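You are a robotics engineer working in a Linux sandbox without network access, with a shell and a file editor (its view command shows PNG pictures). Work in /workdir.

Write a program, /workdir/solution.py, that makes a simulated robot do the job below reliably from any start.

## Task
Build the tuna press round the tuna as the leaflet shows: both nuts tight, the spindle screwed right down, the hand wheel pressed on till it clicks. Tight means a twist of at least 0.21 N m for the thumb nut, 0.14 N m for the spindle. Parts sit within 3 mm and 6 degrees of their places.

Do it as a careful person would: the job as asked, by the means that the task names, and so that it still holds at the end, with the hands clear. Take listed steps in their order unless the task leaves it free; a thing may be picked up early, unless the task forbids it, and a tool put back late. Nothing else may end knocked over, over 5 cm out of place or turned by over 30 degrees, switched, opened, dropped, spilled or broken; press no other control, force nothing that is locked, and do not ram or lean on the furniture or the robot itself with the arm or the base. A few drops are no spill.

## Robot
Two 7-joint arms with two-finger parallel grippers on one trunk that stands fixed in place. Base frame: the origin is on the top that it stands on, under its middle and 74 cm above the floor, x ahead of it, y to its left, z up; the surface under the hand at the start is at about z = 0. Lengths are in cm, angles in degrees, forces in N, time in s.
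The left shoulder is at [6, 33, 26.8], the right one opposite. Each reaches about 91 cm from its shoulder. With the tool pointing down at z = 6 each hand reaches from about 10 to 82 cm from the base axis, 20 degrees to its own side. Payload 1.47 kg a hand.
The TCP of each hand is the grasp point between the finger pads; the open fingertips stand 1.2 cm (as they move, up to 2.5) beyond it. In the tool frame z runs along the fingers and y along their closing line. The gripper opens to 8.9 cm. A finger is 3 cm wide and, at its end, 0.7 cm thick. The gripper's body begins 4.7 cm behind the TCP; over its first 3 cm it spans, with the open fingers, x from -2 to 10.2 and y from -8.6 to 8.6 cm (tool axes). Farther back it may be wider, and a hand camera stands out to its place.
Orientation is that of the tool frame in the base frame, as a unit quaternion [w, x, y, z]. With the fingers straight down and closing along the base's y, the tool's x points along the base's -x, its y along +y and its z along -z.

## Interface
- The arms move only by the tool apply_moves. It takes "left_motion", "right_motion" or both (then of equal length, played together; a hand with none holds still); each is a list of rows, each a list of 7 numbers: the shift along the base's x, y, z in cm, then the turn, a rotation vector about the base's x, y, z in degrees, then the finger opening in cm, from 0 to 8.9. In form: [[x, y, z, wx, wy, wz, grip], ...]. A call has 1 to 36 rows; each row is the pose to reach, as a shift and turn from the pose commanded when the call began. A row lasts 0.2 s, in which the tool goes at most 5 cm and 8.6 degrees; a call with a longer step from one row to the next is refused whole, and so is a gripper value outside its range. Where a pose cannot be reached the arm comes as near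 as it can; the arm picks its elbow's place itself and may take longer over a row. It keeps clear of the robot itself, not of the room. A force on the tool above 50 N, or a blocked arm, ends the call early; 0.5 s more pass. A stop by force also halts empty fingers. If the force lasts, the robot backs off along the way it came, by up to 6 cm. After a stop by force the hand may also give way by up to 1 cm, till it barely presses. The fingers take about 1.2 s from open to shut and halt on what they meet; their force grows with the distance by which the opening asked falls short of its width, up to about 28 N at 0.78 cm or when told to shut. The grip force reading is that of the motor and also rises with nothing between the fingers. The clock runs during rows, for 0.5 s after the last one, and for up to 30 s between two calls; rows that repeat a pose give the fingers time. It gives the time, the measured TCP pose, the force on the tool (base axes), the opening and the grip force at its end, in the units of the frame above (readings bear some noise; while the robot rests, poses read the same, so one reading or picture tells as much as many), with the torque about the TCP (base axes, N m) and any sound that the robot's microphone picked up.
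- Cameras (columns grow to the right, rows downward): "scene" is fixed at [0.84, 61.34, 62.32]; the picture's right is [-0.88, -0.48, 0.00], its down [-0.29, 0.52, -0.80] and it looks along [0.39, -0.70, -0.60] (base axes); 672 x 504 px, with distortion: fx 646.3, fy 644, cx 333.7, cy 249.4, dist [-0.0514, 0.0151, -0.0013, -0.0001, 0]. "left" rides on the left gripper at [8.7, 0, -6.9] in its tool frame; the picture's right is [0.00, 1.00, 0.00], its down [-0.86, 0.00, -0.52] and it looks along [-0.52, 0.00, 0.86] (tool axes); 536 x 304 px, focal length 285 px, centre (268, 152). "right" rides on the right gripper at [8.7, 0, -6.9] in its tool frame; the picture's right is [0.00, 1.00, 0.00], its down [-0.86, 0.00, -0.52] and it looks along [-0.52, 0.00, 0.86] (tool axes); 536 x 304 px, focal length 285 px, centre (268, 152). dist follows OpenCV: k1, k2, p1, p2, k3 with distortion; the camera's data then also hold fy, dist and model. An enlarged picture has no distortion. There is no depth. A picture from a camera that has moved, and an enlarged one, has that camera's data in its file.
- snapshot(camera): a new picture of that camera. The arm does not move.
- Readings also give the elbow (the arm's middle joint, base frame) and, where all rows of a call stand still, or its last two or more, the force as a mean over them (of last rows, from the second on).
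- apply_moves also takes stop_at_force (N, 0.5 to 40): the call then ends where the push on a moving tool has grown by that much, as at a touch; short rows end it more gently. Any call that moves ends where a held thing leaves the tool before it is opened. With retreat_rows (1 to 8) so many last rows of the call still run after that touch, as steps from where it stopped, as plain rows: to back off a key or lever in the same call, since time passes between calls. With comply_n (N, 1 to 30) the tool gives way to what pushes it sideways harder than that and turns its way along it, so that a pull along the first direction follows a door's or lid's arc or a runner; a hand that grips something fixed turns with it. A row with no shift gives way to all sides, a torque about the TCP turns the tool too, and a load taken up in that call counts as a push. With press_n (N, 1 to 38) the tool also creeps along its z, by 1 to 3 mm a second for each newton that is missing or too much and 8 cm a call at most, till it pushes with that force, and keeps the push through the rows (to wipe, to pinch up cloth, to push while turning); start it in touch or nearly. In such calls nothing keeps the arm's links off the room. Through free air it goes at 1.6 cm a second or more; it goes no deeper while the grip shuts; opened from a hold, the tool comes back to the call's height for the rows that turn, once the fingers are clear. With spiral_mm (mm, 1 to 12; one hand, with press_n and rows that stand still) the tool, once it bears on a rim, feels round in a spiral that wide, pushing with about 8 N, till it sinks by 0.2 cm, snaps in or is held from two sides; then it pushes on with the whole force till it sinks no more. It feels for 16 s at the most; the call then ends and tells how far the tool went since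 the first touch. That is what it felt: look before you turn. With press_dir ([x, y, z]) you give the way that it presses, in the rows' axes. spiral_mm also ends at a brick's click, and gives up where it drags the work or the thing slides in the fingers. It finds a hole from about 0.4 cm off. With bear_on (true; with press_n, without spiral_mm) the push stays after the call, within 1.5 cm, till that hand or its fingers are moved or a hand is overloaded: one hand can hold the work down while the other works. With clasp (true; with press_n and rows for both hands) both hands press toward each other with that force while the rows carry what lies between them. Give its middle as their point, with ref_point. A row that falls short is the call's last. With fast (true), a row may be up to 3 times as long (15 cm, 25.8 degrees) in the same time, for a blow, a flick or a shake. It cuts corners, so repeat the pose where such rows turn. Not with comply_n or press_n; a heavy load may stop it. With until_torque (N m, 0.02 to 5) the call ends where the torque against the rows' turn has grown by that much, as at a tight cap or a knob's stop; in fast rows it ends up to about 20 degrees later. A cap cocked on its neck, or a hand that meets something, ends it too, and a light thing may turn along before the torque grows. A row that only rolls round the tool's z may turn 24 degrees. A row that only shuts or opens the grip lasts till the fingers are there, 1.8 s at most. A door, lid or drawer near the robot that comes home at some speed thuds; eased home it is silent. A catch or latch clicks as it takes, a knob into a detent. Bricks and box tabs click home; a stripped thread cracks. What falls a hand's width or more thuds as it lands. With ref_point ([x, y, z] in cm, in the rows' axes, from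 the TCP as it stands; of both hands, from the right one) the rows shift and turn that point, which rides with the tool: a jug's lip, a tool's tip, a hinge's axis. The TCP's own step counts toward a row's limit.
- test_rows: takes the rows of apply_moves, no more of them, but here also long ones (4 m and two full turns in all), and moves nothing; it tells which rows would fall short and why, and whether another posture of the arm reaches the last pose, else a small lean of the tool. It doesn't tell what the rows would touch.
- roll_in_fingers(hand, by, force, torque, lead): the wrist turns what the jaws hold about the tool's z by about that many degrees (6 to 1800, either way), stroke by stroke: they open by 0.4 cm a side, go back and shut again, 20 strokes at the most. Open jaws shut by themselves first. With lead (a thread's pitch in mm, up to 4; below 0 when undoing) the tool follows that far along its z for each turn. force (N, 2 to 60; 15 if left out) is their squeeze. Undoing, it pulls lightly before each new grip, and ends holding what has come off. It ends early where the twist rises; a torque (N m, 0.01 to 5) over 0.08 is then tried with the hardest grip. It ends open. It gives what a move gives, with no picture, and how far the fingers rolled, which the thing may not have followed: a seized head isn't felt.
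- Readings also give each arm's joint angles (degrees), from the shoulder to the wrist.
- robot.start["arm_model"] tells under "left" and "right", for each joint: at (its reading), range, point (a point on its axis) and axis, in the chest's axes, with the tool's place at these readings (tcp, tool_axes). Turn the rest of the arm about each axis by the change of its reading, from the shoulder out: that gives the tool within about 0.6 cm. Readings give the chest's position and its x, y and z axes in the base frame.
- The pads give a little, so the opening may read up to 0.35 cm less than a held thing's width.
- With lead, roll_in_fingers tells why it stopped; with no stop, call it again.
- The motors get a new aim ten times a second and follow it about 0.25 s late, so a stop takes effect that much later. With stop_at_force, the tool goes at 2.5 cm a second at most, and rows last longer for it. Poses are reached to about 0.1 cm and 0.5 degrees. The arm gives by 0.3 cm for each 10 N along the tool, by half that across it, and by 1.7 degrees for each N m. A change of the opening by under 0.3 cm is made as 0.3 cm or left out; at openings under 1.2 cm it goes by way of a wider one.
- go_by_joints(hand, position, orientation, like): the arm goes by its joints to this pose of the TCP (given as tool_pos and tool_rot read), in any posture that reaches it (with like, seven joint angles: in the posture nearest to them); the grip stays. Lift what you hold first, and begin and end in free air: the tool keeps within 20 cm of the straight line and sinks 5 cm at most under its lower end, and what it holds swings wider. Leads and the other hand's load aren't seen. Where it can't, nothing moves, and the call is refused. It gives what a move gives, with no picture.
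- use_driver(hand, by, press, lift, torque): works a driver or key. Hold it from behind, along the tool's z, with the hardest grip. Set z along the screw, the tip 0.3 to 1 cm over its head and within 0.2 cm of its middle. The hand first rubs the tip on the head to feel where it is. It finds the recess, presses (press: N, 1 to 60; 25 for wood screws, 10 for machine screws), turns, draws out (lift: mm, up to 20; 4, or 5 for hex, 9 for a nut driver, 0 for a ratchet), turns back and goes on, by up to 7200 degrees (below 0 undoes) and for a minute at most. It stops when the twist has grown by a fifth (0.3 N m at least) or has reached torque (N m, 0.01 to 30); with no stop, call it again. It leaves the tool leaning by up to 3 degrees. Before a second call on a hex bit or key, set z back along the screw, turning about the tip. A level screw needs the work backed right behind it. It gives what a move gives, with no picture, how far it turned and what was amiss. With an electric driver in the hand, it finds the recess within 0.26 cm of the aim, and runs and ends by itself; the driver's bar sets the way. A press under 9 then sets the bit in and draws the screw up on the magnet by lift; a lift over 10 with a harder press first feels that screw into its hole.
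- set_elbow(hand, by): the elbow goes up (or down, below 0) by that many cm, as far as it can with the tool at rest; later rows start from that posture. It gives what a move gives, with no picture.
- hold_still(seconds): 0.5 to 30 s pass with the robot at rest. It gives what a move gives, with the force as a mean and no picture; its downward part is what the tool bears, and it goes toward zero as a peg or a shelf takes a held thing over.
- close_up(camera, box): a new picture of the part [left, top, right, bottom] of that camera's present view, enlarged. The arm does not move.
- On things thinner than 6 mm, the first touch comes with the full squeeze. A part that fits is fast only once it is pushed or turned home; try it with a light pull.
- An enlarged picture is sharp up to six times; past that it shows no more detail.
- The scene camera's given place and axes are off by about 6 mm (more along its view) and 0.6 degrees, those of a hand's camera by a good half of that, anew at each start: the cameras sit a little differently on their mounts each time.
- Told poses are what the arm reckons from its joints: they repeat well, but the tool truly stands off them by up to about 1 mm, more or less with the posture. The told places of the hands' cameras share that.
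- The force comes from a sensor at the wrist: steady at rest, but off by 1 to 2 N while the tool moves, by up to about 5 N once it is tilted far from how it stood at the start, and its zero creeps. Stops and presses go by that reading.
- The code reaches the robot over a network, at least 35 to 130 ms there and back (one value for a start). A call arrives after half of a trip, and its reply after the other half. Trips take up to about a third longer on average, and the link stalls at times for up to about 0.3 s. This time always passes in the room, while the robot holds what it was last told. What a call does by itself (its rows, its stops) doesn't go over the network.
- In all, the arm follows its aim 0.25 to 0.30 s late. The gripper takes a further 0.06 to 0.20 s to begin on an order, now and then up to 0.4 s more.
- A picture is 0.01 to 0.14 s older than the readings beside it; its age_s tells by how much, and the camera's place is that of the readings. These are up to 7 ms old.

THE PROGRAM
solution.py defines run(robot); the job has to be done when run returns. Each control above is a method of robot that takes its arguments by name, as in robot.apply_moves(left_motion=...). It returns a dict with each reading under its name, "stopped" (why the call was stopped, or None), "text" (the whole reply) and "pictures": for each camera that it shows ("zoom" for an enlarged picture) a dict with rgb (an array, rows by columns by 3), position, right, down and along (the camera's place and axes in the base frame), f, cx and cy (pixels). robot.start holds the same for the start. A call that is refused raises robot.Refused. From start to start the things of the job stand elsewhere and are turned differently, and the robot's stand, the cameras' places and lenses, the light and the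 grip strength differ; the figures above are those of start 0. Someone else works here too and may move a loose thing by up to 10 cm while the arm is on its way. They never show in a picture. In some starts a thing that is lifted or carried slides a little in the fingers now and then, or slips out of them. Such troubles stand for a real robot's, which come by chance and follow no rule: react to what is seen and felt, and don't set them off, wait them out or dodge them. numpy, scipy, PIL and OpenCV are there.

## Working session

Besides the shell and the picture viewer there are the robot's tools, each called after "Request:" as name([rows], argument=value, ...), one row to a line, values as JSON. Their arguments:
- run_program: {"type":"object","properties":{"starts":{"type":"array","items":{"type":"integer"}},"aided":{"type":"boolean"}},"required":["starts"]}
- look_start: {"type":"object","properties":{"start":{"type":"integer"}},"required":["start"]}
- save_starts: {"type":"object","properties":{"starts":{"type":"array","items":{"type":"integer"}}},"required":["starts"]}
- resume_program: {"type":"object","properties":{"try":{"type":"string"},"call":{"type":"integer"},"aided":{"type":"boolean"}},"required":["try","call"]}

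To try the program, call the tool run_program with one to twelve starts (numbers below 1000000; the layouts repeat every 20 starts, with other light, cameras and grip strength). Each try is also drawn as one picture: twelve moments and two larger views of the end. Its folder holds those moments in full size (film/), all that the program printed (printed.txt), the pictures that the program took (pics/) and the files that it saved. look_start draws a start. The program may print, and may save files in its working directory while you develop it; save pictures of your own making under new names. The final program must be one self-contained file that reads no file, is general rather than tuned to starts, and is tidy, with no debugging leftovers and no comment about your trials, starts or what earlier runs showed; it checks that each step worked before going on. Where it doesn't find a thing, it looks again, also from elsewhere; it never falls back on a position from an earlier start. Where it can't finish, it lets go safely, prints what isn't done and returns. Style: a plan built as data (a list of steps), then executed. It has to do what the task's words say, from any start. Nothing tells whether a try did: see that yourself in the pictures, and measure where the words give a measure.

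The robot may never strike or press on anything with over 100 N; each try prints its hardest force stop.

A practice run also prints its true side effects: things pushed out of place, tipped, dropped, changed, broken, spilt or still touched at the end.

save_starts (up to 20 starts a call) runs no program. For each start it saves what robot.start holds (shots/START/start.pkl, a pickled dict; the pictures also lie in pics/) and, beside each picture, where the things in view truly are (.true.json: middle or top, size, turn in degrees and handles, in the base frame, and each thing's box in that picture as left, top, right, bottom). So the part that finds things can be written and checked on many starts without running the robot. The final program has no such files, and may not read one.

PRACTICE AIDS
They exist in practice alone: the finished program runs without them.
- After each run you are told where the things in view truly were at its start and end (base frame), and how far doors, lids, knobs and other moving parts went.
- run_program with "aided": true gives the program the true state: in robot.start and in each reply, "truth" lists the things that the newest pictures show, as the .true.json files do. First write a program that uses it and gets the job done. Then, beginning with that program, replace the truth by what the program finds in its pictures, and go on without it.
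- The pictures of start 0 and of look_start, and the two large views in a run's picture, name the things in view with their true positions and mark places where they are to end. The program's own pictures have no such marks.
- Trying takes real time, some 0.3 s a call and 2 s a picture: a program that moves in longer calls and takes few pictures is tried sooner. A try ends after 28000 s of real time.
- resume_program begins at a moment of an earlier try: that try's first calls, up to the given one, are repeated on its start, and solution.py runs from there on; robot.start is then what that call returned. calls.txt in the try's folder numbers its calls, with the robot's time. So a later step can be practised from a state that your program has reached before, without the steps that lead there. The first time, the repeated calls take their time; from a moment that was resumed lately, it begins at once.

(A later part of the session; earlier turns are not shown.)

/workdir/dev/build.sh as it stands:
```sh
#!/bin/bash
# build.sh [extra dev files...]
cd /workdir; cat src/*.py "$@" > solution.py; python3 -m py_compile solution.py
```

```bash
cd /workdir; sed -n 1,290p src/g_job.py
```

```text
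# ---------------------------------------------------------------------------- the plan

@dataclass(frozen=True)
class Step:
    """Builds in one part. Heights are those of its foot, in the frame of the press."""
    part: Part
    meets: float            # where it may first touch
    rests: float            # where it comes to rest by its own weight
    y: float = 0.0
    over: Part = None       # the part with which it is lined up, if not the press itself
    soft: bool = False      # it may touch the tuna
    home: float = 0.0       # where it ends, if it is screwed or pressed on from there
    lead: float = 0.0       # mm a turn
    torque: float = 0.0     # N m, with a margin over what counts as tight


PLAN = [
    Step(DISH, meets=4.75, rests=PLINTH_TOP),
    Step(BLOCK, meets=6.2, rests=4.6, over=DISH),
    Step(TUNA, meets=6.7, rests=6.7, over=BLOCK, soft=True),
    Step(SLEEVE, meets=9.7, rests=4.6, over=BLOCK, soft=True),
    Step(PLUNGER, meets=10.95, rests=9.7, over=SLEEVE, soft=True),
    Step(SPACER, meets=ROD_TOP, rests=PLINTH_TOP, y=ROD_OFFSET),
    Step(SPACER, meets=ROD_TOP, rests=PLINTH_TOP, y=-ROD_OFFSET),
    Step(BRIDGE, meets=ROD_TOP, rests=13.5),
    Step(NUT, meets=ROD_TOP, rests=15.45, y=ROD_OFFSET, home=14.7, lead=1.25, torque=0.3),
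    Step(NUT, meets=ROD_TOP, rests=15.45, y=-ROD_OFFSET, home=14.7, lead=1.25, torque=0.3),
    Step(SPINDLE, meets=15.3, rests=14.75, over=BRIDGE, home=13.2, lead=4.0, torque=0.2),
    Step(WHEEL, meets=18.0, rests=17.6, over=SPINDLE, home=16.75),
]

# Parts that are easy to tell come first, so that nothing else is looked for where they are.
SEARCH_ORDER = (BRIDGE, DISH, BLOCK, TUNA, SLEEVE, PLUNGER, WHEEL, NUT, SPACER, SPINDLE)
SURVEY_ROWS = (42, 29, 16, 3, -10, -23, -36)
ATTEMPTS = 24       # for one step, counting each search, each grip and each recovery
# Where to try next when a part lands on a rim: along the fingers' pads, where it is less sure, and across.
SEARCH_OFFSETS = ((0.13, 0), (-0.13, 0), (0, 0.13), (0, -0.13), (0.26, 0.05), (-0.26, -0.05), (0.15, -0.17), (-0.15, 0.17),
                  (0.15, 0.2), (-0.15, -0.2), (0.39, 0), (-0.39, 0), (0.52, 0), (-0.52, 0), (0.65, 0), (-0.65, 0))


# ---------------------------------------------------------------------------- doing it

def overhead(place, height):
    """The tool's pose that has the camera at that height over the place, looking nearly down."""
    rot = pointing_down(-90, 21)
    return Pose(place * [1, 1, 0] + height * UP - rot @ CAMERA.pos, rot)


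class Job:
    def __init__(self, robot):
        self.robot = robot
        self.left, self.right = self.arms = [Arm(robot, side) for side in ("left", "right")]
        self.bench = self.planner = None
        self.grip = None        # the one in use
        self.taken_at = None    # the tool's pose as it took its load
        self.done = []          # steps

    # ------------------------------------------------------------------------ getting about

    def travel(self, arm, goal):
        """Takes the hand to the goal from above, no higher over the things than it has to."""
        def raised(pose, floor):
            """The pose with all of the hand above the floor, as far as the arm reaches, and its joints."""
            for by in np.arange(max(floor - pose.to_world(shape)[:, 2].min(), 0), -0.1, -2.5):
                joints = arm.posture(pose.shifted(by * UP))
                if joints is not None:
                    return pose.shifted(by * UP), joints
            return pose, arm.posture(pose)

        def room(joints):
            points = arm.chain(joints)[0].to_world(shape[::3])
            return min(self.bench.clearance(points, arm.load, posts=False).min(), points[:, 2].min() - 9, self.bench.elbow_room(arm, joints) + 2)

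        if arm.posture(goal) is None:
            raise Refused(f"the {arm.side} hand does not reach {goal.pos.round(1)}")
        shape = arm.shape()
        for floor in (12.5, 15, 17.5, 20, 23, 26, 30, 35):
            (start, first), (end, last) = raised(arm.aim, floor), raised(goal, floor)
            first = arm.joints if first is None else first
            least = min(room(first), room(last), 1.3) - 0.1
            roomy = least > 0.3 or floor == 35 and room(last) > 0.4
            if roomy and all(room(joints) > least for joints in np.linspace(first, last, 4 + int(np.abs(last - first).max() / 2.5))):
                if start.pos[2] > arm.aim.pos[2] + 0.1:
                    arm.go(start, step=2.5)
                arm.swing_to(end)
                if end.pos[2] > goal.pos[2] + 0.01:
                    arm.go(goal, step=2.5)
                return
        raise Refused(f"the {arm.side} hand finds no free way")

    def park(self, arm):
        if not arm.parked:
            place = self.bench.press.to_world([15, -43, 44]) if arm is self.right else np.array([36.0, 40, 36])
            self.travel(arm, Pose(place, pointing_down(0)))
            arm.parked = True

    def bring(self, arm, goal):
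        self.park(self.right if arm is self.left else self.left)
        self.travel(arm, goal)

    # ------------------------------------------------------------------------ finding things

    def find_press(self):
        self.right.swing_to(Pose(np.array([44.0, -42, 36]), pointing_down(0)))
        for x, y in ((34, -12), (34, 12), (46, -4), (28, -4)):
            self.left.swing_to(overhead(np.array([x, y, 0.0]), 44))
            view = self.left.view([0, 0, *FRAME])
            places = grid([x, y + 8], 26, 0.25) + (PLINTH_TOP + RING.height / 2) * UP
            ring = places[np.argmax(pooled([view.scan(RING, np.eye(3), places, 0.25)]))]
            poses = [at(*ring[:2], 0, yaw) for yaw in range(-45, 46, 3)]
            score, press = best_match([view], PRESS, poses, grid([0, 0], 0.5, 0.25), 0.2)
            note('press', score, press.pos, press.yaw)
            if score > PRESS.clear:
                self.bench = Bench(press, self.arms)
                self.planner = Planner(self.bench, self.arms)
                return
        raise Trouble("the press is not to be seen")

    def calibrate(self, arm):
        """Looks at the press from all round to learn how the camera sits and where the press is."""
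        press, views = self.bench.press, []
        one, other = arm.yaws
        for y, z, yaw in ((8, 22, one), (0, 24, one), (0, 9, one), (0, 9, other), (0, 24, other), (-8, 22, other)):
            self.bring(arm, press @ Pose(np.array([0.0, y, z]), pointing_down(yaw)))
            views.append(arm.view_of(press.to_world(PRESS.skin), 1.0))

        def pose_of(x):
            for view in views:
                view.correct(x[3:])
            return press @ at(x[0], x[1], 0, x[2])

        x = fit(views, PRESS, pose_of, 9, reaches=np.geomspace(1.8, 0.1, 20), prior=0.5)
        arm.press, arm.mount = pose_of(x), x[3:]
        marble = np.median(sample(views[1].smooth, views[1].project(grid(press.pos, 3.5, 0.1) + PLINTH_TOP * UP)), axis=0)
        arm.tint = marble / marble.mean()
        note('calib', arm.side, x, arm.press.pos, arm.press.yaw, score_at(views, PRESS, arm.press))
        if score_at(views, PRESS, arm.press) < PRESS.clear:
            raise Trouble(f"the {arm.side} camera does not make out the press")

    def survey(self, rows, x=8):
        """Pictures from high over the board, one for each y of the press's frame."""
        views = []
        for y in rows:
            arm = self.left if y > -4 else self.right
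            place = overhead(self.bench.press.to_world([x, y, 0]), 44)
            if arm.grip < WIDE_OPEN:
                arm.go(grip=WIDE_OPEN)
            with suppress(Refused):
                self.bring(arm, place)
                views.append(arm.view([86, 0, 450, 206]))
        if not views:
            raise Trouble("the hands find no way to look over the bench")
        return views

    def take_stock(self):
        self.find_press()
        self.calibrate(self.left)
        self.bench.press = self.left.press
        views = self.survey(SURVEY_ROWS[:4])
        self.calibrate(self.right)
        views += self.survey(SURVEY_ROWS[4:])
        self.bench.place_leaflet(views)
        self.bench.things = [Thing(part) for part in SEARCH_ORDER for step in PLAN if step.part is part]
        self.bench.update(views)

    def search(self, thing):
        """Looks all over the bench again, and from elsewhere too if the thing does not show."""
        views = []
        for x, least in ((8, 1.5), (19, 1.3), (-3, 0.4)):
            views += self.survey(SURVEY_ROWS, x)
            self.bench.update(views, least)
            if thing.pose:
                return
            thing.fallen = True
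        raise Hopeless(f"the {thing.part.name} is not to be seen")

    def look_at(self, arm, thing, reach=1.2):
        """The thing's pose by a close look at where it is thought to be, or None if it is not there."""
        part, pose = thing.part, thing.pose
        view = arm.view_of(pose.to_world(part.skin), reach + 0.5)
        view.screens += self.bench.screens(thing)
        view.by_colour = 0.5
        score, pose = close_match(view, part, pose, reach)
        if thing.fallen and part.clear < score < 1.6 * part.clear and not TOPPLED < pose.lean < 150 and part is not BRIDGE:
            propped_score, propped = close_match(view, part, pose, 0.6, tilts=range(-24, 25, 6))
            if propped_score > 1.2 * score:
                score, pose = propped_score, propped
        note('look', part.name, score, pose.to_world(part.middle), pose.lean, bearing(pose.axis) if pose.lean > 5 else pose.yaw, view=view, show=(part, pose))
        return pose if score > part.clear else None

    def look_in_hand(self, arm):
        """Looks whether the held part has slid in the fingers, and allows for it."""
        part, expected = arm.load.part, arm.pose @ arm.held
        view = arm.view_of(expected.to_world(part.skin), 0.8)
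        view.by_colour = 0.0
        from_above = angle_between(view.camera.pos - expected.to_world(part.middle), UP) < 20
        slides = np.arange(-0.5, 1.1, 0.04)[:, None] * (arm.pose.axis if from_above else -UP)
        score, pose = best_match([view], part, [expected], slides, 0.06)
        note('in hand', part.name, score, score_at([view], part, expected), pose.pos - expected.pos, view=view, show=(part, pose))
        if score > max(0.25, 1.15 * score_at([view], part, expected)):
            arm.held = arm.pose.inverse() @ pose

    # ------------------------------------------------------------------------ handling

    def approach(self, grip):
        """Brings the fingers to the grip's thing. False if a close look shows that it needs another grip."""
        thing, arm, hold = grip.thing, grip.arm, grip.hold
        part, expected = thing.part, thing.pose
        self.grip = grip
        self.planner.failed.append(grip)
        take = expected @ hold.tool
        rise = expected.to_world(part.skin)[:, 2].max() + 3 - take.to_world(hand_skin(hold.width))[:, 2].min()
        note('fetch', part.name, arm.side, 'tilt', hold.tilt, 'width', hold.width, 'yaw', take.yaw, 'to', self.bench.press.to_local(grip.spot))
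        arm.go(grip=hold.width + hold.margin)
        self.bring(arm, take.shifted(rise * take.axis / take.axis[2]))
        seen = self.look_at(arm, thing)
        if seen is None:
            thing.doubt()
            self.planner.failed.pop()
            raise Trouble(f"the {part.name} is not where it was")
        thing.pose = seen
        take = thing.pose @ hold.tool
        if (angle_between(expected.axis, seen.axis) > 30 or expected.lean < LEANING < seen.lean or arm.posture(take) is None
                or self.planner.room(take, hold, hold.margin, thing, -take.axis) < 0.05):
            self.planner.failed.pop()
            return False
        arm.go(take.shifted((rise - 2) * take.axis / take.axis[2]))
        if not arm.feel_to(take, 0.4, 3):
            raise Trouble(f"the fingers meet something on their way to the {part.name}")
        return True

    def pick_up(self, grip):
        thing, arm, hold, part = grip.thing, grip.arm, grip.hold, grip.thing.part
        arm.go(grip=hold.width - part.squeeze)
        arm.wait()
        note('gripped', arm.opening, arm.force, arm.pose.pos - arm.aim.pos)
        if not -0.8 < arm.opening - hold.width < 0.3:
            raise Trouble(f"the fingers did not get the {part.name}")
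        self.planner.failed.pop()
        along = (arm.pose.inverse() @ thing.pose).pos * [1, 0, 1]
        thing.trail = [thing.middle, grip.spot]
        arm.load, arm.held, arm.width = thing, Pose(along + hold.tool.inverse().pos * [0, 1, 0], hold.tool.rot.T), hold.width
        self.taken_at = arm.aim
        arm.go(arm.aim.shifted(2 * UP), step=0.7)

    def resting(self, grip):
        """The tool's pose with the held part resting on the grip's spot; the bridge lies along the rods."""
        arm, part = grip.arm, grip.arm.load.part
        pose = setting_down(part, arm.held, grip.turned, grip.spot)
        if part is BRIDGE:
            skew = wrap(2 * ((pose @ arm.held).yaw - arm.press.yaw - 90)) / 2
            pose = setting_down(part, arm.held, turn(-skew * UP) @ pose.rot, grip.spot)
        return pose

    def lower(self, grip, meets=0.0, soft=False):
        """Lowers the held part till it rests on the grip's spot, feeling its way in from meets cm higher."""
        arm, part = grip.arm, grip.arm.load.part
        self.bring(arm, self.resting(grip).shifted((meets + 2.5) * UP))
        arm.wait()
        free, pace, offsets, touches = arm.force, 0.06 if soft else 0.12, iter(SEARCH_OFFSETS), []
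        if meets:
            self.look_in_hand(arm)
        goal = self.resting(grip)
        arm.move(goal.shifted((meets + 1.5) * UP), step=0.3, stop_at_force=2.5)
        arm.move(goal.shifted((meets + 1.0) * UP + (arm.aim.pos - arm.pose.pos) * [0.7, 0.7, 0]), step=2 * pace, stop_at_force=2.5)
        note('  over', arm.pose.pos - goal.pos, rotvec(arm.pose.rot @ goal.rot.T))
        for _ in range(45):
            before = arm.pose.pos[2]
            arm.move(arm.aim.shifted(-min(before - goal.pos[2] + 0.15, 35 * pace) * UP), step=pace, stop_at_force=2.5)
            note('  lower', arm.pose.pos - goal.pos, arm.force - free, arm.stopped)
            if arm.pose.pos[2] - goal.pos[2] < 0.12:
                return
            if not arm.stopped:
                continue
            arm.move(arm.aim.shifted(-pace * UP), rest=3)
            push = arm.force - free
            sideways = push * [1, 1, 0]
            note('  push', arm.pose.pos - goal.pos, push, arm.torque)
            stuck = arm.pose.pos[2] > before - 0.03
            if np.linalg.norm(push) < 1.2 and not stuck:
                continue
            if meets and not touches:
                self.look_in_hand(arm)
                goal = self.resting(grip)
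            gap = arm.pose.pos[2] - goal.pos[2]
            entered = gap < meets - 0.3
            on_bottom = entered and gap < 1.0 and sum(abs(gap - touch) < 0.06 for touch in touches) >= 3
            if (push[2] > 1.2 or stuck) and (gap < 0.2 or on_bottom or not meets):
```

```bash
cd /workdir; sed -n 291,545p src/g_job.py
```

```text
                return
            if entered or gap < min(touches, default=np.inf) - 0.04 and np.linalg.norm(sideways) > 0.7:
                arm.move(arm.aim.shifted(pace * UP + 0.015 * sideways + 0.03 * unit(sideways)))
            else:
                offset = next(offsets, None)
                if offset is None:
                    break
                arm.move(arm.aim.shifted(0.4 * UP))
                arm.move(goal.shifted((gap + 0.3) * UP + turn(goal.yaw * UP) @ [*offset, 0]), rest=1)
            touches.append(gap)
        raise Trouble(f"the {part.name} does not go down")

    def let_go(self, arm):
        arm.load = None
        arm.go(grip=arm.width + 1.0)

    def carry(self, grip, meets, soft=False):
        """Takes the grip's thing to its spot and lets go of it there. False if it needs another grip."""
        if not self.approach(grip):
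            return False
        self.pick_up(grip)
        self.lower(grip, meets, soft)
        rest = self.resting(grip) @ grip.arm.held
        grip.thing.pose = Pose(grip.spot) if LEANING < rest.lean < 45 else rest
        self.let_go(grip.arm)
        return True

    def back_off(self, arm, thing):
        """Lifts the open hand clear of the thing."""
        top = thing.pose.to_world(thing.part.skin)[:, 2].max()
        arm.go(arm.aim.shifted((top + 3 - arm.pose.to_world(arm.shape())[:, 2].min()) * UP), step=1.0)

    def put_back(self, arm):
        """Sets the held thing down where it was taken."""
        thing = arm.load
        if np.hypot(*(arm.aim.pos - self.taken_at.pos)[:2]) > 0.5:
            self.travel(arm, self.taken_at.shifted(3 * UP))
        arm.feel_to(self.taken_at, 0.12, 2.5)
        self.let_go(arm)
        self.back_off(arm, thing)

    def relocate(self, grip):
        """Sets the grip's thing down again, turned or in another place."""
        in_holder = grip.thing.part is SPINDLE and CUP.distance(self.bench.press.to_local(grip.spot)) < CUP.outer
        if self.carry(grip, CUP.z1 - CUP.z0 if in_holder else 0.0):
            self.back_off(grip.arm, grip.thing)

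    def drag(self, grip):
        """Draws the grip's thing to its spot, pressing lightly on its top, and looks where it has gone."""
        thing, arm = grip.thing, grip.arm
        if self.approach(grip):
            way = (grip.spot - thing.pose.to_world(thing.part.waist * UP)) * [1, 1, 0]
            arm.move(arm.aim.shifted(-1.5 * UP), step=0.08, stop_at_force=3)
            note('drag', way, arm.force, arm.stopped)
            arm.move(arm.aim.shifted(way), step=0.4, press_n=4, press_dir=[0, 0, -1], stop_at_force=10)
            note('dragged', arm.pose.pos, arm.force, arm.stopped)
            arm.aim = arm.pose
            arm.move(arm.aim.shifted(9 * UP), step=1.0)
            arm.go(grip=WIDE_OPEN)
            thing.pose = thing.pose.shifted(0.6 * way)
            thing.pose = self.look_at(arm, thing, 3.0)

    def reach_round(self, arm, thing, yaw):
        """Brings the open fingers round a part that stands in the press; from above, unless they are there."""
        part = thing.part
        pose = Pose(thing.pose.to_world((part.tips + fingertips(part.width)) * UP), pointing_down(yaw))
        if np.linalg.norm(pose.pos - arm.aim.pos) > 1.5 or abs(wrap(yaw - arm.aim.yaw)) > 5:
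            arm.go(grip=part.width + 1.6)
            self.travel(arm, pose.shifted((part.height - part.tips + 1) * UP))
        if not arm.feel_to(pose, 0.2, 2.5):
            raise Trouble(f"the fingers meet the {part.name}")

    def centre(self, arm, thing, yaw):
        """Pushes a soft part to the middle by closing the fingers lightly on it."""
        self.reach_round(arm, thing, yaw)
        arm.go(grip=thing.part.width - 0.3)
        arm.go(grip=thing.part.width + 1.0)

    def screw(self, arm, step, thing):
        """Turns the part down its thread till it is tight."""
        self.reach_round(arm, thing, arm.aim.yaw)
        start, depth = arm.pose.pos[2], thing.pose.pos[2] - step.home + 0.3
        for _ in range(6):
            turns = min(2.0, 10 * (depth - start + arm.pose.pos[2]) / step.lead)
            if turns < 0.1:
                break
            reply = arm.read(self.robot.roll_in_fingers(hand=arm.side, by=float(360 * turns), force=15, torque=step.torque, lead=step.lead))
            arm.aim, arm.grip = arm.pose, arm.opening
            note('  roll', start - arm.pose.pos[2], reply['stopped'], [l[:150] for l in reply['text'].split('\n') if not l.startswith(('left', 'right', 'chest', 'time', 'stopped'))])
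            if "torque asked" in arm.stopped:
                return arm.go(grip=step.part.width + 1.0)
            if "nothing" in arm.stopped:
                break
        raise Trouble(f"the {step.part.name} does not come tight")

    def press_on(self, arm, thing):
        """Presses on the middle of the thing with closed fingers, harder and harder till it clicks."""
        top = thing.pose.to_world(thing.part.height * UP)
        arm.go(grip=0)
        arm.go(Pose(top + (fingertips(0) + 0.6) * UP, arm.aim.rot), step=1.0)
        arm.move(arm.aim.shifted(-2 * UP), step=0.2, stop_at_force=3)
        for force in (8, 16, 24, 30, 34, 38):
            heard = arm.move(press_n=force, rest=8).get("heard")
            note('  press', force, arm.pose.pos, arm.force, heard, arm.stopped)
            if heard or arm.stopped:
                break
        arm.move(arm.aim.shifted(7 * UP), step=1.5, rest=2)
        arm.aim = arm.pose
        arm.go(grip=WIDE_OPEN)
        if not heard:
            raise Trouble("the hand wheel does not click")

    def seat_of(self, step):
        """Where the step's part is to rest, in the frame of the press. It follows the part under it only part of the way."""
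        base = next((other.seat.pos for other in self.bench.things if other.part is step.over), [0, 0])
        return np.array([0.6 * base[0], 0.6 * base[1] + step.y, step.rests])

    def build_in(self, step, grip):
        if self.carry(grip, step.meets - step.rests, step.soft):
            self.finish(grip.arm, step, grip.thing)

    def finish(self, arm, step, thing):
        """Does what is left once the part rests on its seat, and checks the result."""
        if step.lead:
            self.screw(arm, step, thing)
        if step.part is TUNA:
            self.centre(arm, thing, arm.aim.yaw + (-90 if arm.aim.yaw > 0 else 90))
        self.back_off(arm, thing)
        if step.home and not step.lead:
            self.press_on(arm, thing)
        thing.pose = Pose(thing.pose.pos * [1, 1, 0] + (step.home or step.rests) * UP, thing.pose.rot)
        self.inspect(arm, thing)

    def inspect(self, arm, thing):
        """Checks by a close look, from several sides if need be, that the part sits where it should."""
        for yaw in (None, *arm.yaws):
            if yaw is not None:
                self.bring(arm, Pose(thing.pose.to_world((thing.part.height + 6) * UP), arm.press.rot @ pointing_down(yaw)))
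            seen = self.look_at(arm, thing, 0.8)
            if seen and seen.lean < LEANING and np.linalg.norm(seen.pos - thing.pose.pos) < 0.35:
                thing.pose, thing.seat = seen, arm.press.inverse() @ seen
                note('SEAT', thing.part.name, thing.seat.pos)
                return
        raise Trouble(f"the {thing.part.name} is not in its place")

    def find_on_press(self, arm, step, thing):
        """Looks from two sides for a part that was let go over its seat. True if it rests on that."""
        part, views = thing.part, []
        seat = Pose(arm.press.to_world(self.seat_of(step)), arm.press.rot @ turn(90 * UP))
        arm.go(grip=WIDE_OPEN)
        thing.pose = seat.shifted((step.meets - step.rests) * (part is not SPACER) * UP)
        for yaw in arm.yaws:
            self.bring(arm, Pose(thing.pose.to_world((part.height + 7) * UP), arm.press.rot @ pointing_down(yaw)))
            views.append(arm.view_of(seat.to_world(part.skin), 2.5))
            views[-1].screens += self.bench.screens(thing)
            views[-1].by_colour = 0.5
        heights = np.arange((step.home or step.rests) - step.rests, thing.pose.pos[2] - step.rests + 0.3, 0.12)
        shifts = (grid([0, 0], 1.5, 0.15) + heights[:, None, None] * UP).reshape(-1, 3)
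        poses = [Pose(seat.pos, turn(spin * UP) @ seat.rot) for spin in range(0, 45 if part is WHEEL else 1, 5)]
        score, pose = max((best_match(views, part, poses, chunk, 0.1) for chunk in np.array_split(shifts, len(heights))), key=lambda found: found[0])
        off = pose.pos - seat.pos
        note('on press', part.name, score, off, view=views[-1], show=(part, pose))
        thing.pose = pose if score > 1.2 * part.clear else None
        if thing.pose and np.hypot(*off[:2]) < (1.0 if part is TUNA else 0.35) and off[2] < 0.3:
            thing.pose = Pose(seat.pos + min(off[2], 0) * UP, pose.rot)
            return True
        return False

    # ------------------------------------------------------------------------ the steps

    def advance(self, step, thing):
        """Does the next thing that brings the part nearer to its seat."""
        if thing.pose is None:
            return self.search(thing)
        if thing.pose.lean < LEANING:
            grip = self.planner.for_building_in(thing, self.seat_of(step), step.lead > 0)
            if grip:
                return self.build_in(step, grip)
        if thing.pose.lean > TOPPLED:
            grip = self.planner.for_turning(thing, thing) or self.planner.for_freeing(thing)
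        else:
            grip = self.planner.for_shifting(thing)
        if grip:
            return self.relocate(grip)
        steady = thing.pose.lean > TOPPLED or thing.part.height < 2 * thing.part.radius
        grip = steady and self.planner.for_dragging(thing)
        if grip:
            return self.drag(grip)
        thing.doubt()
        raise Trouble(f"neither hand gets at the {thing.part.name}")

    def recover(self, step, trouble):
        """Frees the hand after trouble, and finishes the step if the part has come to rest on its seat."""
        grip, arm, thing = self.grip, self.grip.arm, self.grip.thing
        if arm.load and not isinstance(trouble, Slipped):
            self.planner.failed.append(grip)
            return self.put_back(arm)
        if isinstance(trouble, Refused):
            return
        thing.fallen |= arm.load is not None
        thing.pose = arm.load = None
        arm.go(grip=max(arm.grip, grip.hold.width + 1))
        arm.move(arm.aim.shifted(-4 * arm.aim.axis), step=1.0)
        over_seat = np.hypot(*(arm.press.to_local(arm.pose.pos) - self.seat_of(step))[:2]) < 4
        if over_seat and self.find_on_press(arm, step, thing):
            if step.part is TUNA:
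                self.centre(arm, thing, arm.aim.yaw)
            self.finish(arm, step, thing)

    def carry_out(self, step):
        loose = [thing for thing in self.bench.things if thing.part is step.part and thing.seat is None]
        trouble = None
        for _ in range(ATTEMPTS):
            try:
                if trouble and self.grip:
                    self.recover(step, trouble)
                else:
                    self.advance(step, min(loose, key=lambda thing: (thing.fallen, thing.pose.lean) if thing.pose else (False, -1)))
                self.grip = trouble = None
            except Hopeless:
                raise
            except Trouble as error:
                note('TROUBLE', error, loud=True)
                trouble = error
            if any(thing.seat for thing in loose):
                self.planner.failed.clear()
                return self.done.append(step)
        raise Trouble(f"the {step.part.name} could not be built in ({trouble or 'out of attempts'})")

    def withdraw(self):
        """Sets down what is still held and takes both hands away."""
        for arm in sorted(self.arms, key=lambda arm: arm.parked):
            try:
                if arm.load:
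                    self.put_back(arm)
                if self.bench:
                    self.park(arm)
            except Trouble as trouble:
                print(f"The {arm.side} hand stays where it is: {trouble}.")



def run(robot):
    job = Job(robot)
    try:
        job.take_stock()
        for step in PLAN:
            job.carry_out(step)
        print("The press is built.")
    except Trouble as trouble:
        print(f"Stopped because {trouble}. Not built in:", ", ".join(step.part.name for step in PLAN[len(job.done):]))
    job.withdraw()
```

```bash
cd /workdir; cat dev/t16.py | head -60; cat dev/logger.py; cat dev/dropper.py
```

```text
from lib import *
import time,sys
B=pickle.load(open('bear.pkl','rb'))
ORDER=[(DISH,0,4.2),(BLOCK,0,4.6),(TUNA,0,6.7),(SLEEVE,0,4.6),(PLUNGER,0,9.7),(SPACER,8,4.2),(SPACER,-8,4.2),(BRIDGE,0,13.5),(NUT,8,14.7),(NUT,-8,14.7),(SPINDLE,0,13.2),(WHEEL,0,16.75)]
def true_things(b,T,s):
    for t in T:
        if t['name'] in NAMES:
            part=NAMES[t['name']]; c=np.array(t['centre'])
            rot=turn((90 if part is BRIDGE else 0)*UP) if t['tilt']<5 else swing(UP,heading(B[s])) if t['tilt']==90 else turn([180,0,0]) if t['tilt']>170 else turn([0,t['tilt'],0])
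            b.things.append(Thing(part,Pose(c-rot@part.middle,rot)))
def desc(pl,th,g):
    take=th.pose@g.hold.tool; put=setting_down(th.part,g.hold.tool.inverse(),g.turned,g.spot)
    tl=lambda p:np.degrees(np.arcsin(p.rot[2,0]))
    r1=pl.room(take,g.hold,g.hold.margin,th,-take.axis); r2=pl.room(put,g.hold,1,th,UP)
    return f"{th.part.name.split()[-1][:5]}:{g.arm.side[0].upper()}"+(f"t{tl(take):.0f}" if abs(tl(take))>1 else '')+(f"[{r1:.1f}]" if r1<1 else '')+(f">{r2:.1f}" if r2<.5 else '')
if __name__=='__main__':
  for s in range(int(sys.argv[1]),20,2):
    b,vs,T,_=scene(s); b.place_leaflet(vs); true_things(b,T,s)
    class Rb: start=pickle.load(open('survey.pkl','rb'))[s]['start']
    arms=[Arm(Rb,'left'),Arm(Rb,'right')]
    for a in arms: a.press=b.press
    pl=Planner(b,arms); o=[]; t0=time.time()
    for part,y,z in ORDER:
        th=[t for t in b.things if t.part is part and t.seat is None][0]
        try:
            while th.pose.lean>TOPPLED:
                g=pl.for_turning(th,th) or pl.for_freeing(th); o.append('*'+desc(pl,th,g)+(f'w{g.hold.width:.1f}@{b.press.to_local(g.spot)[:2].round()}' if not g.hold.tilt else '')); th.pose=setting_down(part,g.hold.tool.inverse(),g.turned,g.spot)@g.hold.tool.inverse()
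                if len(o)>18: break
            g=th.pose.lean<LEANING and pl.for_building_in(th,[0,y,z],part in(NUT,SPINDLE))
            if not g:
                g=pl.for_shifting(th); o.append('*'+desc(pl,th,g)+f'@{b.press.to_local(g.spot)[:2].round()}'); th.pose=setting_down(part,g.hold.tool.inverse(),g.turned,g.spot)@g.hold.tool.inverse()
                g=pl.for_building_in(th,[0,y,z],part in(NUT,SPINDLE))
            o.append(desc(pl,th,g))
        except AttributeError as e: o.append('FAIL '+part.name)
        th.seat=at(0,y,z,90); th.pose=b.press@th.seat
    print(s,' '.join(x for x in o if x[0] in '*F' or 't' in x.split(':')[1] or '[' in x),f'{time.time()-t0:.0f}s',flush=True)


_LOG = []; _SEEN = set()
def note(*a, view=None, show=None, loud=False):
    def f(x):
        if isinstance(x, np.ndarray): return '[' + ' '.join(f'{v:.2f}' for v in x.ravel()) + ']'
        if isinstance(x, (float, np.floating)): return f'{x:.2f}'
        return (str(x)[:22] if str(x).startswith('stopped in') else str(x))
    line = f'{len(_LOG) - 1:4d} ' + ' '.join(f(x) for x in a)
    if view is not None:
        im = np.clip(view.image, 0, 255).astype(np.uint8).copy()
        if show:
            p, t, w = view.outline(*show)
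            for (u, v), k in zip(view.project(show[1].to_world(p)), w):
                if abs(u) < 5000 and abs(v) < 5000: cv2.circle(im, (int(round(u)), int(round(v))), 1, (0, 255, 0) if k >= .9 else (255, 0, 255), -1)
        cv2.imwrite(f'v{len(_LOG) - 1:04d}.jpg', im[..., ::-1])
    open('dbg.txt', 'a').write(line + '\n')
    if loud: print(line[:200])


class _Log:
    """dev only: records every call"""
    def __init__(s, robot):
        import pickle
        s._r = robot; s.Refused = robot.Refused; s.log = _LOG; s.start = robot.start
        if 'arm_model' not in s.start:
            st = dict(robot.hold_still(seconds=0.5)); st['arm_model'] = pickle.load(open('/workdir/shots/0/start.pkl', 'rb'))['arm_model']; s.start = st
        s.log.append(('start', {}, s.start)); s.tag = ''
    def __getattr__(s, name):
        f = getattr(s._r, name)
        def call(**kw):
            r = f(**kw)
            s.log.append((name, dict(kw, tag=s.tag), r))
            odd = [l[:120] for l in r.get('text', '').split('\n') if any(w in l for w in ('leant', 'hardest', 'blocked', 'heard', 'short', 'overload')) and l not in _SEEN]
            _SEEN.update(l for l in odd if 'hardest' in l)
            if odd and name != 'test_rows': note('  !!', name, odd, loud=any('leant' in l or 'hardest' in l for l in odd))
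            return r
        return call
    def save(s):
        import pickle
        pickle.dump(s.log, open('log.pkl', 'wb'))
_run = run
def run(robot):
    import time
    t = time.time(); lg = _Log(robot)
    try: _run(lg)
    finally: lg.save(); print('real s', round(time.time() - t), 'calls', len(lg.log))


# dev only: drops parts on purpose in mid carry, to practise the recovery
DROP_ODDS = {DISH: .1, BLOCK: .4, TUNA: .25, SLEEVE: .4, PLUNGER: .6, SPACER: .3, BRIDGE: .1, NUT: .35, SPINDLE: .3, WHEEL: .9}
_lower = Job.lower; _dropped = set(); _rng = []
def _dropping(self, grip, meets=0.0, soft=False):
    arm = grip.arm; thing = arm.load
    if not _rng: _rng.append(np.random.default_rng(int(np.sum(self.robot.start['pictures']['scene']['rgb'], dtype=np.int64))))
    rng = _rng[0]
    if id(thing) not in _dropped:
        _dropped.add(id(thing))
        if rng.random() < DROP_ODDS[thing.part]:
            shape = arm.shape()
            for _ in range(30):
                tilt = rng.uniform(-10, 10) if thing.part in (DISH, BRIDGE) else rng.uniform(-30, 75) if thing.part is not WHEEL else rng.uniform(55, 80)
                a = Pose(arm.aim.pos, arm.aim.rot @ turn([0, tilt - grip.hold.tilt, 0]))
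                a = a.shifted((rng.uniform(12.5, 15) - a.to_world(shape)[:, 2].min()) * UP)
                b = a.shifted(unit((grip.spot - a.pos) * [1, 1, 0]) * rng.uniform(1, 8))
                if all(self.planner.reach(arm, p) is not None and self.bench.clearance(p.to_world(shape), thing).min() > 1.5 for p in (a, b)):
                    self.travel(arm, a)
                    note('DROP', thing.part.name, tilt, loud=False)
                    arm.load = None
                    arm.move(b, grip=arm.width + 2.5, step=2.0, rest=2)
                    arm.load = thing
                    raise Slipped(f'DROP {thing.part.name}')
    return _lower(self, grip, meets, soft)
Job.lower = _dropping
```

```bash
cd /workdir; dev/build.sh dev/logger.py; cd dev; export OMP_NUM_THREADS=1; (timeout 550 python3 t16.py 0 > /tmp/t16_0.txt 2>&1 &) ; timeout 550 python3 t16.py 1 > /tmp/t16_1.txt 2>&1; sleep 5; tail -25 /tmp/t16_0.txt | cut -c1-250; tail -25 /tmp/t16_1.txt | cut -c1-250
```

```text
0 *spind:Rt50[0.6] 2s
2 *sleev:Lt-11@[14. 22.] *spind:R[0.2]w4.8@[14.  4.] *spind:Rt50 3s
4 *nut:Lt12@[14.  6.] *spind:Lw2.9@[14. 14.] *spind:Lt50 5s
6 *sleev:Lt-16@[14. 26.] plung:Lt12 *nut:Rt-12>0.5@[ 14. -10.] *spind:R[0.7]w1.0@[ 14. -10.] *spind:Lt-35[0.4] 5s
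8 plung:Lt12 2s
10 *spind:Rt50[0.1] 2s
12 plung:Rt-24 *spind:Rw1.2@[ 14. -10.] *spind:Lt42 5s
14 plung:Lt-12 *nut:Rt50 *nut:Rt50[0.7] *spind:Rt50 3s
16 *spind:Rt50 2s
18 *spind:Rt-35[0.6] 2s
1 *sleev:Lt-23@[14. 28.] *nut:Rt-12@[  2. -34.] 4s
3 *sleev:Lt-20@[14. 24.] plung:Rt-12 *nut:Rt-24@[14.  2.] *spind:Rt-35[1.0] 4s
5 plung:Lt-12 2s
7 *sleev:Lt16@[14. 20.] *nut:Rt-12@[14.  2.] *spind:Rt-35 3s
9 *nut:Rt-12>0.5@[14.  2.] *nut:Rt-12@[  2. -34.] *spind:R[0.7]w2.9@[14.  2.] *spind:Rt-35[0.3] 7s
11 block:Lt-24[0.8]>0.1 *nut:Rt-12@[14.  4.] *spind:Rt50[0.3] 3s
13 *spind:L[0.7]w2.9@[14. -8.] *spind:Lt50 4s
15 plung:Rt-24 *spind:Lw4.8@[ 14. -10.] *spind:Lt50 5s
17 plung:Rt-12 *spind:Rw4.8@[ 14. -10.] *spind:Rt42 4s
19 plung:Lt-12[0.9] *nut:Rt-12>0.5@[ 14. -10.] *spind:Rt50 4s
```

```bash
cd /workdir; dev/build.sh dev/logger.py dev/dropper.py
```

```text
(no output)
```

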